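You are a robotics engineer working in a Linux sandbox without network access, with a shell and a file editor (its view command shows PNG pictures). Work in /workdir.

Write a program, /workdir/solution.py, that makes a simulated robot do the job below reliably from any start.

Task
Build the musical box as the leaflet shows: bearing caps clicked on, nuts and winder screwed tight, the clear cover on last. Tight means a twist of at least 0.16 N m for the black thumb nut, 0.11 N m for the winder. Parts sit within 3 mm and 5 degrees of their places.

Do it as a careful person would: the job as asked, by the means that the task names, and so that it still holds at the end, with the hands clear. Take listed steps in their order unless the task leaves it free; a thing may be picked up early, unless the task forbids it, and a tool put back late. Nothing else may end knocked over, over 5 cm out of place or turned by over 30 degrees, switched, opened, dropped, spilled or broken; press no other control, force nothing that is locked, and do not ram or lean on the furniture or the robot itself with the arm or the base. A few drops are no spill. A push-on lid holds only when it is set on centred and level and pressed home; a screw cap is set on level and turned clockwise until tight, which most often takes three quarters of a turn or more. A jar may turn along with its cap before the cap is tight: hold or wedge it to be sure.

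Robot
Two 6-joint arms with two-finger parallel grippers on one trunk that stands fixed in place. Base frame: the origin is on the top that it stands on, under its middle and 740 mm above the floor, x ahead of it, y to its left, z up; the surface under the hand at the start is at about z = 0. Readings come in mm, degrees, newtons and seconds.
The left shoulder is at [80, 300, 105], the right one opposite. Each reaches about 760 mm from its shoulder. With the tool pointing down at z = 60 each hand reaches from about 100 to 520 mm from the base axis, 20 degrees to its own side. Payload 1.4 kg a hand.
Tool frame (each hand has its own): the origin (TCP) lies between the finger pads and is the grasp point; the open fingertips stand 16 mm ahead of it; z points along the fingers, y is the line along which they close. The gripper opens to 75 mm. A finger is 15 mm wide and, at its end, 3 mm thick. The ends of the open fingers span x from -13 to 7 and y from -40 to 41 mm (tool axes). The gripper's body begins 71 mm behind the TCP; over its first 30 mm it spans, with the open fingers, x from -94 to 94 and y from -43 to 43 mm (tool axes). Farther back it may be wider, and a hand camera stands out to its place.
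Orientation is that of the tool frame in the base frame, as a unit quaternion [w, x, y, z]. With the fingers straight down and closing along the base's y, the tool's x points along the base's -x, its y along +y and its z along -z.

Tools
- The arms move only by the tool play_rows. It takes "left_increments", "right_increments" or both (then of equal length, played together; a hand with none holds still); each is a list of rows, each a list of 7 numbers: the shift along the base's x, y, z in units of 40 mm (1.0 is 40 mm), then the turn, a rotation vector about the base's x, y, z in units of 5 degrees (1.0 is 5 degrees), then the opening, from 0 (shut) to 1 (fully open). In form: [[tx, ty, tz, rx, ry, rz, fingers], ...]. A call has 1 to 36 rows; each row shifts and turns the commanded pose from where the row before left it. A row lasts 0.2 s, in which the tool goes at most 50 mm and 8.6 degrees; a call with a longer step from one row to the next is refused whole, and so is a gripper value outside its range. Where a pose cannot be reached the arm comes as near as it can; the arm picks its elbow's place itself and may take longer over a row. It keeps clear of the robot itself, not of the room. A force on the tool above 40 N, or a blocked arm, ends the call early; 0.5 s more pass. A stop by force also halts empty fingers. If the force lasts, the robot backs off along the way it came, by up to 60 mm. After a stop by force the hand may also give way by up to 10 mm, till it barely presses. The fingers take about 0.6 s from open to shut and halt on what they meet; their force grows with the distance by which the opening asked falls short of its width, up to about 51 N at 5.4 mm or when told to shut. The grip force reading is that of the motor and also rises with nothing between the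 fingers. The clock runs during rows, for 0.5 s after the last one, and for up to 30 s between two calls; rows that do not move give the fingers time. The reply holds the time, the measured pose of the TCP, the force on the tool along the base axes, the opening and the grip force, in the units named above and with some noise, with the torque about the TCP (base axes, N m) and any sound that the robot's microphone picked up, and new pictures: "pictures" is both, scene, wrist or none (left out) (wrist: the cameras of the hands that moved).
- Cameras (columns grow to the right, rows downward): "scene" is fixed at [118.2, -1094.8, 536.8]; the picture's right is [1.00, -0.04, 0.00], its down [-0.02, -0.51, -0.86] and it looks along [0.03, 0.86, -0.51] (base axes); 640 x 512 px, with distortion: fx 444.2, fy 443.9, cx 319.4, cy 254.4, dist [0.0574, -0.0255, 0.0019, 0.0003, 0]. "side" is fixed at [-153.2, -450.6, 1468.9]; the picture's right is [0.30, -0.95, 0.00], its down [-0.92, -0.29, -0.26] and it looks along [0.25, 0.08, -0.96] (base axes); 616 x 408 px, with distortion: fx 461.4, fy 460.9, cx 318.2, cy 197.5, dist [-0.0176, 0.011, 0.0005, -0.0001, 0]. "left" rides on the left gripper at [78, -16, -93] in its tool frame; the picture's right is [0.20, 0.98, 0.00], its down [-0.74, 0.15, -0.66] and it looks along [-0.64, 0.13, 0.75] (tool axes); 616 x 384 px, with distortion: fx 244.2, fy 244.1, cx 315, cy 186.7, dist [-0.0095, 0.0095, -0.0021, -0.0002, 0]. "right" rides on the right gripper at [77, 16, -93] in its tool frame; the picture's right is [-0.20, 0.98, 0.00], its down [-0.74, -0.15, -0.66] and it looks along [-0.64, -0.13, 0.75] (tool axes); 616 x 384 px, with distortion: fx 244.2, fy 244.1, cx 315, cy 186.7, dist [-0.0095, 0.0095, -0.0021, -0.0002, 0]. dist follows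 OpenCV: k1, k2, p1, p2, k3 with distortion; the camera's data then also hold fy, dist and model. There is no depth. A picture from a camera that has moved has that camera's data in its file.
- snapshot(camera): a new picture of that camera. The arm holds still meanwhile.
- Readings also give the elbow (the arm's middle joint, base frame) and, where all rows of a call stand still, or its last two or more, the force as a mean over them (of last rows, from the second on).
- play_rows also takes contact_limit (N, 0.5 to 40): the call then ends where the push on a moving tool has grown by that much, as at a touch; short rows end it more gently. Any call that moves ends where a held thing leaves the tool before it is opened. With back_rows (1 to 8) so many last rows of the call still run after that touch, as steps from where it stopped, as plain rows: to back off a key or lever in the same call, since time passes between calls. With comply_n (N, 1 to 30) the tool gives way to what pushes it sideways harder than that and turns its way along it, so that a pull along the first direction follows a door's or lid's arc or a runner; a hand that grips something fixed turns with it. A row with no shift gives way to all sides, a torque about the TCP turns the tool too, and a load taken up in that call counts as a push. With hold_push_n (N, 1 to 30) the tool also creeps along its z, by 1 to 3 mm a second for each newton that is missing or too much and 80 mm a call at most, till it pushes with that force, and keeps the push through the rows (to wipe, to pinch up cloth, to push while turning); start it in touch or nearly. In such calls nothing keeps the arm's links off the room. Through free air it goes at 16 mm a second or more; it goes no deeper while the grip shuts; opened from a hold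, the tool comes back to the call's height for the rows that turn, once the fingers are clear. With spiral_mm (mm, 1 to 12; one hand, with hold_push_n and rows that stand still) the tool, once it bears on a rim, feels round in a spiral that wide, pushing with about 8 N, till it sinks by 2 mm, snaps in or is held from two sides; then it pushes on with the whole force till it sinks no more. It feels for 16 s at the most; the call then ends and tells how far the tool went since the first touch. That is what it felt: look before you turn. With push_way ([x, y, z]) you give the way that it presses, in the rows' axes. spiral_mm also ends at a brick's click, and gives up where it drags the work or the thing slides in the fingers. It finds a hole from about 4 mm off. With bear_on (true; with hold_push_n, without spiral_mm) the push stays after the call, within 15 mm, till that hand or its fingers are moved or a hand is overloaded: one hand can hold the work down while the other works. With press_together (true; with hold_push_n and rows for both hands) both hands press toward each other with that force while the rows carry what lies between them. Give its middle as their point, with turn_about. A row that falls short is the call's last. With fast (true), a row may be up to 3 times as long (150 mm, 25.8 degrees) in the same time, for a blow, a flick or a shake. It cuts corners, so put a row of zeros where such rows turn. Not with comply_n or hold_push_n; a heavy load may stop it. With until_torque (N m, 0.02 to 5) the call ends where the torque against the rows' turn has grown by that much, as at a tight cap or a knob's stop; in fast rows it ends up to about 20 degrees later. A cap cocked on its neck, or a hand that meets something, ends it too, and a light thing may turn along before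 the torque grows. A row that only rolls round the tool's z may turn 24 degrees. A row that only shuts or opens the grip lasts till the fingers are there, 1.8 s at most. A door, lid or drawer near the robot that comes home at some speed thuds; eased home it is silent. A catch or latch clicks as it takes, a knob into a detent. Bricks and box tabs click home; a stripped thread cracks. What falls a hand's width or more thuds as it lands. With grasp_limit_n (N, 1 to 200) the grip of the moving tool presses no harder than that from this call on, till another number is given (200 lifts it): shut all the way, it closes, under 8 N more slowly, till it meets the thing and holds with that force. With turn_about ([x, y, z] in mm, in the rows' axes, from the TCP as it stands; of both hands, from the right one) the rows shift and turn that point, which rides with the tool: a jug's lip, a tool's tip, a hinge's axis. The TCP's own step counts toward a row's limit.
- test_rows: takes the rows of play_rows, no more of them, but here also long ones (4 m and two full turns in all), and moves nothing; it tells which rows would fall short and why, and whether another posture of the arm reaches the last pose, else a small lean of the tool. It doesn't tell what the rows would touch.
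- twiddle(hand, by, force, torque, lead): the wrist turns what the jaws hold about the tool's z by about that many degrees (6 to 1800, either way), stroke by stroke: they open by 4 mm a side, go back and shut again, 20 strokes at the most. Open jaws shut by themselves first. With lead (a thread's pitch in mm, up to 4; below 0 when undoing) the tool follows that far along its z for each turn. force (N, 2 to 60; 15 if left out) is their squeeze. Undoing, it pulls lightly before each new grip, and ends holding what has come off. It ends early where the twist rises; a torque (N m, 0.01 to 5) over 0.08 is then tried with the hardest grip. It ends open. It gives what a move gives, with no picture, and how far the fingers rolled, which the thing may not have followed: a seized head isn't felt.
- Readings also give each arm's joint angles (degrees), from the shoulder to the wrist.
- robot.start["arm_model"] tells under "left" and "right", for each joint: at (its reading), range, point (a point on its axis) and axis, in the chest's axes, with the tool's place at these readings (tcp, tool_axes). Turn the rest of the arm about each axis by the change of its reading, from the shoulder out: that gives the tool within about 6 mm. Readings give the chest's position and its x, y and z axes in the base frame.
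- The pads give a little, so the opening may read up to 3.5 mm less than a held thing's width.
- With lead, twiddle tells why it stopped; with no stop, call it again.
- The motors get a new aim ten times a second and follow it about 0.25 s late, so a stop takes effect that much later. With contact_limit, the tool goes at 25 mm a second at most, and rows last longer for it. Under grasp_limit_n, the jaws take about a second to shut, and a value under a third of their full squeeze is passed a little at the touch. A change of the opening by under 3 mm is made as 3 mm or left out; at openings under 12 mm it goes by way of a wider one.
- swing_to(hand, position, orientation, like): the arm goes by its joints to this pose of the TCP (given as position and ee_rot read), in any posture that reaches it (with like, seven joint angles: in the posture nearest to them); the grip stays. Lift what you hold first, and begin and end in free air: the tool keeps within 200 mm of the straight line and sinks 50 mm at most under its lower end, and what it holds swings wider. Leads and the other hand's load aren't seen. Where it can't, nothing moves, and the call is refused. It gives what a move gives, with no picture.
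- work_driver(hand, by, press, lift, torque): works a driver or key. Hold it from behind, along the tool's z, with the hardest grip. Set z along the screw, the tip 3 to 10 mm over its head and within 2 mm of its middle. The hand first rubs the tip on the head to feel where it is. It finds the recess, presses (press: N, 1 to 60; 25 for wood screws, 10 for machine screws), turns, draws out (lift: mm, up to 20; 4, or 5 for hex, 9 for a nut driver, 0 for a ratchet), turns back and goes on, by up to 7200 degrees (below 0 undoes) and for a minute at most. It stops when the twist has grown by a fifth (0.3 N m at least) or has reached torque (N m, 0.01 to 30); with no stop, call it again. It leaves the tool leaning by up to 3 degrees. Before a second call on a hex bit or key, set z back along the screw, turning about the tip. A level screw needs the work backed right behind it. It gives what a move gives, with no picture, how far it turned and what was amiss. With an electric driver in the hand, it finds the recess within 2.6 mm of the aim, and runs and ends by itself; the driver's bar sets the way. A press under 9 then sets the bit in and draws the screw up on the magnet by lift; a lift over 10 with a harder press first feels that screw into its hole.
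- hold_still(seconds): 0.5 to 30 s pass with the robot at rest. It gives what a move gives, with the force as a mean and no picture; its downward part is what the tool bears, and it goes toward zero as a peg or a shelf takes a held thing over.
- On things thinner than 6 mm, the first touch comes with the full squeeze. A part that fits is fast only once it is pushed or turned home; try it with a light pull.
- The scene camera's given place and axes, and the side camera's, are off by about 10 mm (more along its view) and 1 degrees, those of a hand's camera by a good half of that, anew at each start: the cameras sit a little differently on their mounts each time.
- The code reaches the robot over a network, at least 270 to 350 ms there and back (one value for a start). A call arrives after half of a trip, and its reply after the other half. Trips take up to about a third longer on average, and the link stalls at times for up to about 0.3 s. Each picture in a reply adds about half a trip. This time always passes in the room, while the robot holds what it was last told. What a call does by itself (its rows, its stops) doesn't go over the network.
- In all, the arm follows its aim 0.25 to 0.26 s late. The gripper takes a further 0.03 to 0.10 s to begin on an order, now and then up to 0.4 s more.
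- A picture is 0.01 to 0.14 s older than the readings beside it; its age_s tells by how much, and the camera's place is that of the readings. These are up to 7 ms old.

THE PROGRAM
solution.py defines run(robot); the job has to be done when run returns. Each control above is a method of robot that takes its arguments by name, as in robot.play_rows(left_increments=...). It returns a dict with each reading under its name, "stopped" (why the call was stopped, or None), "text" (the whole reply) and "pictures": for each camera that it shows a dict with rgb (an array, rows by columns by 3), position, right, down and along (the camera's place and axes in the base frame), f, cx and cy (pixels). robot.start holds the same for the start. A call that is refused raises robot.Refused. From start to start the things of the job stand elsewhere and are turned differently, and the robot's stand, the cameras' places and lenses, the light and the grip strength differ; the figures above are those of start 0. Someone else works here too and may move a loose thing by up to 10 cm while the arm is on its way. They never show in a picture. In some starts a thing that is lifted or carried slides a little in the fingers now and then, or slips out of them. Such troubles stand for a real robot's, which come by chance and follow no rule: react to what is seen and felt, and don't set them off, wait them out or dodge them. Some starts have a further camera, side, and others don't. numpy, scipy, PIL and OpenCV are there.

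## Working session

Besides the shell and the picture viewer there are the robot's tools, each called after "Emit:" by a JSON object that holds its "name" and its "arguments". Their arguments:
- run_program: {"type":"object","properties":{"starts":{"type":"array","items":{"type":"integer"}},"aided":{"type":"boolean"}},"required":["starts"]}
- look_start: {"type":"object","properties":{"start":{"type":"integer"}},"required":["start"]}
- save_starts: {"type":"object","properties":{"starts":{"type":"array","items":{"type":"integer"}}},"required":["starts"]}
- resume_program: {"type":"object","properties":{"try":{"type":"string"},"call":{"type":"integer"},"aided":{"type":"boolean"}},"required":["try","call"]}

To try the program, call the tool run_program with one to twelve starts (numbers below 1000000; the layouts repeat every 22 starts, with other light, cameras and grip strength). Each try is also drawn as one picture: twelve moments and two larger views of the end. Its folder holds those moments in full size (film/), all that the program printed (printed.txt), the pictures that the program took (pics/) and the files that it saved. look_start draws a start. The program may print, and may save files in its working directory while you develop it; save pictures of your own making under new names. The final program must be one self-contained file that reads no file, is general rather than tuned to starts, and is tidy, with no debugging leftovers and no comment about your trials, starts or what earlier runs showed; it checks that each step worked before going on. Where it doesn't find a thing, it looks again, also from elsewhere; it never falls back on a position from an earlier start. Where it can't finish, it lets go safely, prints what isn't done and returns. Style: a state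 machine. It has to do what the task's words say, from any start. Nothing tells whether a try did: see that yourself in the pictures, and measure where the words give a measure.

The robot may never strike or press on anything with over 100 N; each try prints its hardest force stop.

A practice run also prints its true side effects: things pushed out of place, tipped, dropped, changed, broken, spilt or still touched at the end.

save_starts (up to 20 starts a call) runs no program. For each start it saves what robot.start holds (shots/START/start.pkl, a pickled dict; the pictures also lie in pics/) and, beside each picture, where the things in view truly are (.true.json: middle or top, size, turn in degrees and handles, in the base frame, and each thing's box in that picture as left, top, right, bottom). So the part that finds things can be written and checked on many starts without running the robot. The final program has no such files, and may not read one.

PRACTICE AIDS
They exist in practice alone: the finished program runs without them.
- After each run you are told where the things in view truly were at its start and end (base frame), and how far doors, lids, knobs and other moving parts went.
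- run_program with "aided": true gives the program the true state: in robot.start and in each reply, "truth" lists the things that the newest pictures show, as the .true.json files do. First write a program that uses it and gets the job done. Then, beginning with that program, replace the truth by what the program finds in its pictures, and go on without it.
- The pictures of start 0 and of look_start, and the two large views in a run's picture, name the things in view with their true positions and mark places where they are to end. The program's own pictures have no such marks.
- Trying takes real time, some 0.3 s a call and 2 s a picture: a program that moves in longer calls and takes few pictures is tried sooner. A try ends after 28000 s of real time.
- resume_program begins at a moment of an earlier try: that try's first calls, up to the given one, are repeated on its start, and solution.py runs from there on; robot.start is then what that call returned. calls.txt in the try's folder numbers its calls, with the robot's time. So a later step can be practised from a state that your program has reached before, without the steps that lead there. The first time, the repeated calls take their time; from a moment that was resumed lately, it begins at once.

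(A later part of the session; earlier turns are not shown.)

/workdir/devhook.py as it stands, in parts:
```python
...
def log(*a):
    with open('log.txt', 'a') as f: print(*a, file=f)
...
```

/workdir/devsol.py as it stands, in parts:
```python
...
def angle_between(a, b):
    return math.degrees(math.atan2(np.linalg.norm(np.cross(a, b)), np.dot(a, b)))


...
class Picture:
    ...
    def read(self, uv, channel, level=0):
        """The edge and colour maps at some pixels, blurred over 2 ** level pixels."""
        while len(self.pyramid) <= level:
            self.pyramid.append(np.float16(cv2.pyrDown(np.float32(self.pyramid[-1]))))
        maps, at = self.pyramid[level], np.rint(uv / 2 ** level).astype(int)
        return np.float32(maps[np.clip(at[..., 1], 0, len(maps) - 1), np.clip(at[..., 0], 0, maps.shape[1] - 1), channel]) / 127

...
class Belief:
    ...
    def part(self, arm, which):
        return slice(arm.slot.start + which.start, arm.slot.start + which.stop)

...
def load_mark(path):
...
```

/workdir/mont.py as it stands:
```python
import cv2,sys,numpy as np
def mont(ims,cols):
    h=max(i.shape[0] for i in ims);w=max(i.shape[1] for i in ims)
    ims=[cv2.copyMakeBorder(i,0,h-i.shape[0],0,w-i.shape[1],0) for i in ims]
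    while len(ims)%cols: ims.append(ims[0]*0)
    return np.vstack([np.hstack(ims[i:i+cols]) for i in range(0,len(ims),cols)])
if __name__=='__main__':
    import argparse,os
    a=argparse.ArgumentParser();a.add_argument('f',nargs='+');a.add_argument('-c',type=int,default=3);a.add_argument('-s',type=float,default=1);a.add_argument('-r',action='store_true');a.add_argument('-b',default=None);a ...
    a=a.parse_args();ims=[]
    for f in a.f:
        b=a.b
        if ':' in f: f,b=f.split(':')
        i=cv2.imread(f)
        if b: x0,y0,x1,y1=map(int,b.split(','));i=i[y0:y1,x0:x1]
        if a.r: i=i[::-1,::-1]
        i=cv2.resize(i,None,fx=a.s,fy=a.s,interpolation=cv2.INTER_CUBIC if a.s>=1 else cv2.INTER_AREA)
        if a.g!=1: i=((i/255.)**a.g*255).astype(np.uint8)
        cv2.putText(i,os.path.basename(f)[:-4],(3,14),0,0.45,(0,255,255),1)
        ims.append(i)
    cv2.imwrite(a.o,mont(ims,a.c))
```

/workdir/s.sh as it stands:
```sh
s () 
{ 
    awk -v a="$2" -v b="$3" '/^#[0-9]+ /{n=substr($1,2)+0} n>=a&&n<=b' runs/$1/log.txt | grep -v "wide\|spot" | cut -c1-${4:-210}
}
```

```bash
cd /workdir; cat src/f_arm.py; for r in runs/0[23]*; do grep -A14 -B1 "^== PRESS cap" $r/log.txt 2>/dev/null | grep "JUDGE PRESS\|click\|snap\|== PRESS" | cut -c1-90 | sed "s|^|${r#runs/} |"; done | grep -v "== PRESS" | head -30
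```

```text
# ---------------------------------------------------------------- the arms

ROW_MM, ROW_DEGREES, MOST_ROWS = 45.0, 8.0, 36


class Setback(Exception):
    """Something did not go as planned. blame is how much that speaks against trying it in the same way again."""

    blame = 1


class Slip(Setback):
    """A part has left the fingers."""

    blame = 0


class Shortfall(Setback):
    """An arm does not get as far as it should."""

    blame = 3


def rows_needed(a, b, mm=ROW_MM):
    distance, angle = apart(a, b)
    return max(distance / mm, angle / ROW_DEGREES)


def rows_along(way, opening):
    return [np.r_[(b[:3, 3] - a[:3, 3]) / 40, spin_of(b[:3, :3] @ a[:3, :3].T) / 5, opening / FULL_GAP].round(6).tolist()
            for a, b in zip(way, way[1:])]


def between(a, b, share):
    return pose(spin(share * spin_of(b[:3, :3] @ a[:3, :3].T)) @ a[:3, :3], a[:3, 3] + share * (b[:3, 3] - a[:3, 3]))


class Arm:
    """One arm. Poses given to it are true ones; the belief turns them into readings.

    load is the body that it holds, grasp the grip with which it took that; clicks counts those heard during its moves;
    came_by is the last corner of its latest way."""

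    def __init__(self, name, robot, belief):
        self.name, self.robot, self.belief = name, robot, belief
        self.side = 1 if name == "right" else -1
        self.slot, self.foot = belief.allot(belief.ARM_SPREAD), mirrored(shift(*COLUMN[:2]), self.side)
        self.load, self.grasp, self.opening, self.clicks, self.believed_at = None, None, FULL_GAP, 0, np.zeros(6)
        self.note(robot.start)
        camera = robot.start["pictures"][name]
        u, _, vt = np.linalg.svd(np.array([camera["right"], camera["down"], camera["along"]], float).T)
        self.mount, self.came_by = inv(self.reading) @ pose(u @ vt, camera["position"]), self.joints

    def note(self, reply):
        w, x, y, z = reply[self.name + "_ee_rot"]
        self.reading = pose(Rotation.from_quat([x, y, z, w]).as_matrix(), reply[self.name + "_position"])
        self.joints = joints_for(self.reading, self.side)
        if np.isnan(self.joints).any():
            self.joints = np.array(reply[self.name + "_joint angles"])[[0, 1, 3, 4, 5, 6]]
        self.gap, self.reply = reply[self.name + "_finger_gap"], reply
        self.belief.travel(self, self.joints)

    @property
    def tool(self):
        return self.belief.tool(self, self.joints)

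    def at(self, posture):
        return np.abs(self.joints - posture).max() < 5

    def holds(self, width):
        return max(1.5, width - 5.5) < self.gap < width + 4.5

    def reading_at(self, q):
        return links(q, self.side)[-1]

    def reading_for(self, T):
        q = self.belief.reading_for(self, T)
        if leeway(q) < 0.5:
            raise Shortfall("the arm does not reach there")
        return self.reading_at(q)

    def play(self, readings=(), rest=1, look=False, origin=None, then=None, **options):
        """Goes through the readings, a row each, stays for some rows, and then may set another opening.

        The rows count from the origin, or else from where the tool is. Returns why it was stopped, if it was."""
        way = [self.reading if origin is None else origin, *readings]
        rows = rows_along(way + way[-1:] * rest, self.opening) + ([] if then is None else rows_along(way[-1:] * 2, then))
        while rows:
            count = math.ceil(len(rows) / math.ceil(len(rows) / MOST_ROWS))
            if look and count == len(rows):
                options["pictures"] = "wrist"
            try:
                self.note(self.robot.play_rows(**{self.name + "_increments": rows[:count]}, **options))
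            except self.robot.Refused as refusal:
                raise Setback(f"a move was refused: {refusal}") from refusal
            rows = rows[count:]
            self.clicks += bool(re.search("heard:.*(snap|click)", self.reply["text"]))
            if self.load is not None and ("left the tool" in (self.reply["stopped"] or "") or self.gap < 1.5):
                self.belief.lose(self.load)
                self.load = None
                raise Slip("it slipped out of the fingers")
            if self.reply["stopped"]:
                return self.reply["stopped"]
            if "out of reach" in self.reply["text"] and (rows or max(apart(self.reading, way[-1])) > 2.5):
                raise Shortfall("the arm fell short")
        self.opening = self.opening if then is None else then
        return None

    def readings_through(self, postures):
        """A reading for each row of a way that goes from posture to posture by the joints."""
        corners = [self.joints, *postures]
        fine = np.vstack([np.linspace(a, b, 20, endpoint=False) for a, b in zip(corners, corners[1:])] + corners[-1:])
        poses = [self.reading_at(q) for q in fine]
        gone = np.cumsum([0] + [rows_needed(a, b) for a, b in zip(poses, poses[1:])])
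        marks = np.linspace(0, gone[-1], math.ceil(gone[-1] + 1e-6) + 1)[1:]
        return [self.reading_at([np.interp(mark, gone, joint) for joint in fine.T]) for mark in marks]

    def follow(self, postures, **options):
        self.came_by = [self.joints, *postures][-2]
        if self.play(self.readings_through(postures), **options):
            raise Setback("the arm was stopped on its way")

    def rehearse(self, readings):
        """What the robot says of a way, which it tries in thought."""
        way = [self.reading, *readings[::-math.ceil(len(readings) / MOST_ROWS)][::-1]]
        try:
            return self.robot.test_rows(**{self.name + "_increments": rows_along(way, self.opening)})["text"]
        except self.robot.Refused:
            return ""

    def probe(self, T, step, **options):
        """Goes straight towards T, so many mm a row. Returns why it was stopped, if it was."""
        end = self.reading_for(T)
        count = math.ceil(rows_needed(self.reading, end, step) + 1e-6)
        return self.play([between(self.reading, end, (i + 1) / count) for i in range(count)], **options)

    def glide(self, T, step=15.0, **options):
        if self.probe(T, step, **options):
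            raise Setback("the arm was stopped on its way")

    def jiggle(self, across, along):
        """Pushes down and rubs to and fro along the base, drifting across it, so that what the fingers bear on slips off any ledge."""
        phases = np.linspace(0, 2 * math.pi, MOST_ROWS + 1)[1:]
        offsets = [self.belief.base.T[:3, :2] @ (across * math.sin(phase), along * math.sin(3 * phase)) for phase in phases]
        self.play([shift(*offset) @ self.reading for offset in offsets], rest=0, hold_push_n=5, push_way=[0, 0, -1])

    def grip(self, opening, **options):
        self.opening = float(np.clip(opening, 0, FULL_GAP))
        self.play(**options)

    def picture(self):
        """The picture that came with the last reply, or else a new one."""
        if self.name not in (self.reply.get("pictures") or {}):
            self.play(look=True)
        return Picture(self.reply["pictures"][self.name], self)
035_start53     JUDGE PRESS [-0.5  -0.34  1.06] misfit [0.6  1.06 3.04]
035_start65     JUDGE PRESS [-0.29  1.6   2.14] misfit [1.63 2.14 0.52]
035_start65     JUDGE PRESS [-0.5   0.05  4.13] misfit [0.51 4.13 5.09]
035_start65     JUDGE PRESS [ 1.05 -2.23 -8.7 ] misfit [2.46 8.7  9.45]
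```

```bash
cd /workdir; . ./s.sh; s 035_start62 112 147 175 | grep -v "wide\|== RECOVER\|== PLAN\|== LOC"; cat > x1.py <<'EOF'
exec(open('rp.py').read())
import re,collections
C=collections.defaultdict(list)
for run in sorted(os.listdir('runs')):
    if not os.path.exists(f'runs/{run}/log.txt') or int(run[:3])<26: continue
    L=open(f'runs/{run}/log.txt').read()
    for m in re.finditer(r'== SET_DOWN cap  \[call (\d+)[^\n]*\n(.*?)(?=\n== )',L,re.S):
        f=f'runs/{run}/marks/{int(m.group(1)):04d}_set_down.pkl'
        if not os.path.exists(f): continue
        job=load_mark(f);leg=job.leg
        if leg.rest[2,2]<.9 or run=='034_start50' and 240<int(m.group(1))<500: continue
        lean=round(angle_between(leg.release[:3,2],Z))
        tool=leg.release@inv(job.part.T)
        sb=re.findall('SETBACK (.*?) @',m.group(2))
        sh=re.findall(r'meas cap sup (\S+) .*\[\s*(\S+)\s+(\S+)',m.group(2))
        C[lean].append((run[4:]+':'+m.group(1),round(angle_between(tool[:3,2],-Z)),sb,sh[-1] if sh else None))
for k,v in sorted(C.items()):
    print(k,len(v))
    for e in v:
        if e[2] or e[3] and abs(float(e[3][2]))>5: print('   ',e)
EOF
OMP_NUM_THREADS=1 python x1.py
```

```text
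#112 t221 l n9 [ 9.1 -4.2  5.  21.6 40.9  1.2] pictu=wrist -> p [167.2, 67.5, 59.1] F [0.0, 0.0, 0.5] M [-0.04, 0.0, -0.01] gap 41.2 0.1  
    meas cap sup 0.49 share 0.83 surp 0.7 [0.81 1.   1.  ] [ 1.36  0.62 -0.32  0.15 -0.11  0.02]
    meas base sup 0.62 share 0.41 surp 3.0 [] [-0.99 -0.25 -0.57 -0.37  0.5   0.17]
    meas cylinder rest sup 0.69 share 0.78 surp 1.8 [0.96 0.96 0.62] [-0.91 -0.55  0.4   0.08  0.59  0.74]
#113 t223 l n2 [ -1.1   0.3 -12.9  -0.1   0.5  -0.5] pictu=wrist -> p [166.2, 66.8, 45.9] F [-0.2, -0.1, 0.8] M [0.03, -0.02, 0.03] gap 41.2 0.0  
    meas cap sup 0.47 share 0.84 surp 2.5 [0.67 1.   1.  ] [-0.56 -0.19  0.33  0.02 -0.09 -0.37]
#114 t226 l n5 [ -0.2   0.3 -18.7  -0.1   0.1  -0.2] conta=5.0 -> p [166.5, 67.6, 27.2] F [0.3, 0.2, 1.1] M [0.03, 0.0, -0.01] gap 41.2 0.1  
#115 t227 l n1 [0. 0. 0. 0. 0. 0.]  -> p [166.4, 67.1, 27.2] F [-0.1, 0.3, 0.1] M [-0.03, 0.05, 0.01] gap 26.3 53.2  
#116 t228 l n3 [ 0.2  0.4 29.9  0.   0.   0. ] pictu=wrist -> p [167.4, 67.2, 54.3] F [0.0, 0.6, -0.1] M [-0.05, 0.01, -0.01] gap 26.3 52.9  
    meas cap sup 0.42 share 0.53 surp 1.5 [0.45 0.98 0.97] [-0.06  0.68  0.24 -1.09 -0.37  0.88]
   leg INSERT left * last part at [179.16  59.21  19.92] cpu 0.0
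== INSERT cap  [call 116, setbacks 0, cpu 72, rss 354]
#119 t236 l n20 [132.2 145.9  53.3 -30.7  34.  114. ] pictu=wrist -> p [299.0, 214.4, 110.0] F [0.1, 0.5, 0.1] M [0.0, 0.03, -0.01] gap 26.0 52.5  
      off [-0.2   4.12 29.69] tilt 0.4
    meas cap sup 0.72 share 0.40 surp 1.4 [0.35 1.   0.  ] [-0.24  0.91 -2.52  1.21 -0.26  0.12]
    meas base sup 0.48 share 0.50 surp 5.4 [] [ 0.33 -0.02  3.55 -0.64  0.84  0.36]
    meas base sup 0.53 share 0.50 surp 2.2 [] [ 0.26  0.31  4.33 -0.42  1.69  0.31]
#120 t238 l n2 [ 3.9 -0.7  1.7 -1.9  2.2 -0.3] conta=15.0 -> p [302.4, 213.0, 110.5] F [-0.3, -0.3, -1.5] M [0.02, 0.0, 0.03] gap 26.0 52.8  
      off [-0.24  1.61 25.19] tilt 0.2
#121 t239 l n3 [ 0.3 -0.2 -8.   0.1  0.1 -0.3] conta=8.0 pictu=wrist -> p [303.2, 212.5, 103.8] F [-0.3, -0.4, -1.0] M [-0.04, 0.01, 0.02] gap 26.0 52.9  
      off [ 0.24  1.29 18.5 ] tilt 0.4
    meas cap sup 0.73 share 0.40 surp 0.9 [0.35 1.   0.  ] [-0.22  0.22 -1.57  0.56 -0.06  0.12]
    meas base sup 0.58 share 0.45 surp 4.0 [] [-1.21 -0.77  1.26 -0.22  0.06 -0.06]
#122 t241 l n2 [-1.3 -0.3 -1.4 -0.8 -0.3  0.1] conta=15.0 -> p [302.0, 212.6, 101.9] F [-0.2, -0.1, -0.1] M [0.04, 0.0, -0.03] gap 26.0 53.1  
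      off [ 0.16  1.79 14.69] tilt 0.0
#123 t242 l n2 [-0.2 -0.4  0.4  0.  -0.   0.1] conta=15.0 -> p [301.8, 212.1, 102.2] F [1.6, -0.4, -0.1] M [-0.01, -0.03, -0.01] gap 26.0 53.1  
      off [-0.02  1.29 14.99] tilt 0.1
#124 t244 l n5 [-0.  -0.7 -7.9  0.1  0.   0.2] conta=6.0 -> p [301.2, 211.4, 95.4] F [-0.4, 0.0, -0.8] M [0.04, 0.02, -0.03] gap 26.0 53.2  
      off [-0.4   0.74  8.36] tilt 0.1
#125 t246 l n6 [ -0.1  -0.1 -11.3   0.   -0.    0. ] conta=6.0 -> p [298.9, 209.7, 87.3] F [-0.2, 0.1, 0.5] M [-0.02, 0.03, -0.01] gap 26.0 52.9 STOP row 6 (left hand): the fo
      off [-2.96 -1.43  0.56] tilt 1.2
!! SETBACK it does not go in @ insert < insert
#126 t248 l n5 [ 0.2  0.2 29.9 -0.   0.  -0. ]  -> p [300.4, 209.9, 116.4] F [-1.3, -0.9, -0.9] M [-0.01, -0.01, -0.03] gap 26.0 52.7  
   leg INSERT left * last part at [302.45 200.46  81.81] cpu 0.0
== INSERT cap  [call 126, setbacks 1, cpu 75, rss 354]
#128 t250 l n2 [ 0.7  3.1 -2.8  0.8 -0.7 -0.4] pictu=wrist -> p [301.5, 212.7, 114.7] F [-0.3, 0.1, 0.8] M [0.01, -0.01, -0.02] gap 26.0 53.3  
      off [ 0.31  2.2  28.27] tilt 0.2
    meas cap sup 0.72 share 0.40 surp 0.8 [0.37 1.   0.  ] [-0.2   0.04 -1.19  0.08 -0.05  0.06]
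    meas base sup 0.50 share 0.46 surp 2.1 [] [ 1.19 -0.06  0.27  0.16  0.1   0.07]
#129 t252 l n3 [ 1.  -1.1 -9.8  0.1 -0.   0.1] conta=8.0 pictu=wrist -> p [302.1, 211.9, 104.9] F [-0.9, -0.2, -0.1] M [-0.02, -0.03, -0.01] gap 26.0 53.0  
      off [-0.31  1.88 17.26] tilt 0.1
    meas cap sup 0.72 share 0.40 surp 0.7 [0.36 1.   0.  ] [-0.17  0.1  -0.96  0.27 -0.02  0.09]
    meas base sup 0.54 share 0.46 surp 4.7 [] [-1.01 -0.72  0.42 -0.05 -0.09 -0.02]
    meas base sup 0.54 share 0.47 surp 0.8 [] [-0.91 -0.95  0.57 -0.12 -0.5   0.03]
#130 t254 l n2 [-1.4 -1.2 -0.7 -0.3 -0.5  0.1] conta=15.0 -> p [299.2, 211.5, 102.8] F [0.7, -0.1, 0.5] M [0.02, -0.01, -0.01] gap 26.0 53.3  
      off [-1.57  2.44 13.73] tilt 0.5
#131 t255 l n2 [ 1.5 -0.8  1.3 -0.4 -0.2 -0.2] conta=15.0 -> p [300.6, 211.4, 104.2] F [0.0, 0.1, 0.2] M [0.01, -0.04, 0.01] gap 26.0 53.1  
      off [ 0.03  2.03 15.24] tilt 0.2
#132 t256 l n2 [ 0.1 -0.7 -0.1  0.1  0.1 -0.1] conta=15.0 -> p [301.1, 210.9, 104.5] F [0.0, -0.9, -0.3] M [0.03, 0.02, -0.02] gap 26.0 52.6  
      off [ 0.57  1.55 15.55] tilt 0.2
#133 t258 l n6 [-0.5 -1.  -8.4  0.1  0.2 -0. ] conta=6.0 -> p [301.3, 209.1, 96.3] F [-0.1, -1.6, 0.7] M [0.01, 0.0, 0.02] gap 26.0 53.1  
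      off [ 0.75 -0.17  7.47] tilt 0.1
#134 t260 l n6 [ -0.1  -0.1 -10.4   0.   -0.    0. ] conta=6.0 -> p [299.8, 208.5, 89.1] F [0.2, 0.7, 0.5] M [-0.03, 0.03, 0.01] gap 26.0 52.8 STOP row 6 (left hand): the forc
      off [-0.89 -0.9   0.39] tilt 0.4
#135 t262 l n10 [ -0.1  -0.1 -17.9   0.   -0.    0. ] conta=14 -> p [298.9, 208.8, 88.0] F [-0.9, 3.8, 1.6] M [0.01, 0.06, -0.07] gap 26.0 53.0 STOP row 5 (left hand): the for
      off [-1.87 -1.   -0.56] tilt 1.1
#136 t266 l n13 [ -0.2  -0.2 -23.4   0.   -0.    0. ] conta=25 -> p [298.9, 199.5, 85.8] F [-0.3, 0.4, 0.7] M [-0.02, -0.01, 0.02] gap 26.0 53.2 STOP row 13 (left hand): the f
#137 t267 l n2 [0. 0. 0. 0. 0. 0.]  -> p [299.1, 200.4, 84.3] F [-0.2, -0.2, 0.3] M [0.01, 0.03, -0.02] gap 33.0 0.1  
#138 t268 l n3 [ 0.2  0.2 29.9 -0.   0.  -0. ] pictu=wrist -> p [300.9, 201.3, 114.3] F [0.2, -0.1, -1.4] M [-0.01, -0.03, -0.02] gap 33.0 0.1  
== VERIFY cap  [call 138, setbacks 1, cpu 76, rss 354]
    meas base sup 0.50 share 0.53 surp 3.6 [] [ 0.28  0.89  0.92  0.14  0.68 -0.05]
    insp [ 1.09 -1.38  5.58  1.08  0.78 -2.69] [(0.46, np.float64(0.55), 0.14)]
#142 t275 l n18 [ -2.1   4.2   5.9  51.1 -63.8 -94.6] pictu=wrist -> p [296.3, 204.6, 119.3] F [-0.6, -0.2, 0.4] M [-0.01, -0.03, 0.01] gap 33.0 0.1  
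    meas base sup 0.58 share 0.44 surp 1.1 [] [-0.76  0.   -0.42  0.2  -0.1  -0.04]
    insp [ 0.85 -1.66  2.32 -1.4   0.48 -2.02] [(0.4, np.float64(0.38), 0.13), (0.36, np.float64(0.69), 0.16)]
#144 t279 l n11 [  0.4   1.9   0.6  -3.6   5.8 -70.9] pictu=wrist -> p [298.0, 207.8, 119.9] F [-0.2, -0.3, -0.2] M [0.0, 0.01, 0.0] gap 33.0 0.0  
    meas base sup 0.56 share 0.51 surp 1.4 [] [-0.8   0.86  0.36 -0.    0.17 -0.03]
    insp [ 0.71 -1.66  1.94 -1.53  0.54 -2.1 ] [(0.44, np.float64(0.42), 0.14), (0.37, np.float64(0.68), 0.16), (0.2, np.float64(0.63), 0.02)]
#146 t284 l n18 [ 10.9   3.6  -0.   24.6   2.9 128.2] pictu=wrist -> p [308.5, 210.0, 120.5] F [0.2, 0.2, 0.1] M [0.03, -0.01, 0.02] gap 33.0 0.0  
    meas base sup 0.61 share 0.24 surp 2.5 [] [-1.06 -1.13  0.22 -0.38 -0.05  0.17]
    insp [-0.18 -0.75 -3.25 -0.83 -1.19 -0.13] [(0.35, np.float64(0.49), 0.13), (0.34, np.float64(0.58), 0.06), (0.23, np.float64(0.7), 0.05), (0.33, np.float64(0.35), 0.47)]
!! SETBACK it is not to be seen in its place @ verify
#147 t287 l n5 [ 0.2  0.3 30.  -0.   0.   0. ]  -> p [310.3, 211.2, 149.7] F [-0.2, 0.3, -1.5] M [-0.02, 0.0, -0.01] gap 33.0 0.0  
== SEARCH cap  [call 147, setbacks 2, cpu 78, rss 354]
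0 26
    ('start43:182', 13, ['no hand can take it to its place'], ('0.62', '0.18', '-0.09'))
    ('start43:204', 12, ['no hand can take it to its place'], ('0.60', '-0.2', '-0.69'))
    ('start43:260', 14, ['no hand can take it to its place'], ('0.64', '-0.65', '-0.78'))
    ('start43:275', 13, ['no hand can take it to its place'], ('0.67', '-0.52', '-1.11'))
8 26
    ('start43:246', 50, ['no hand can take it to its place'], ('0.58', '0.29', '1.71'))
    ('start47:203', 48, ['it slipped out of the fingers'], None)
    ('start50:95', 47, ['it is not where it was'], ('0.48', '0.33', '-6.67'))
16 25
    ('start50:226', 31, [], ('0.54', '-1.09', '-13.6'))
    ('start65:144', 40, ['it has toppled'], ('0.38', '1.17', '-3.02'))
    ('start65:186', 43, ['it has toppled'], ('0.50', '0.28', '-6.46'))
```

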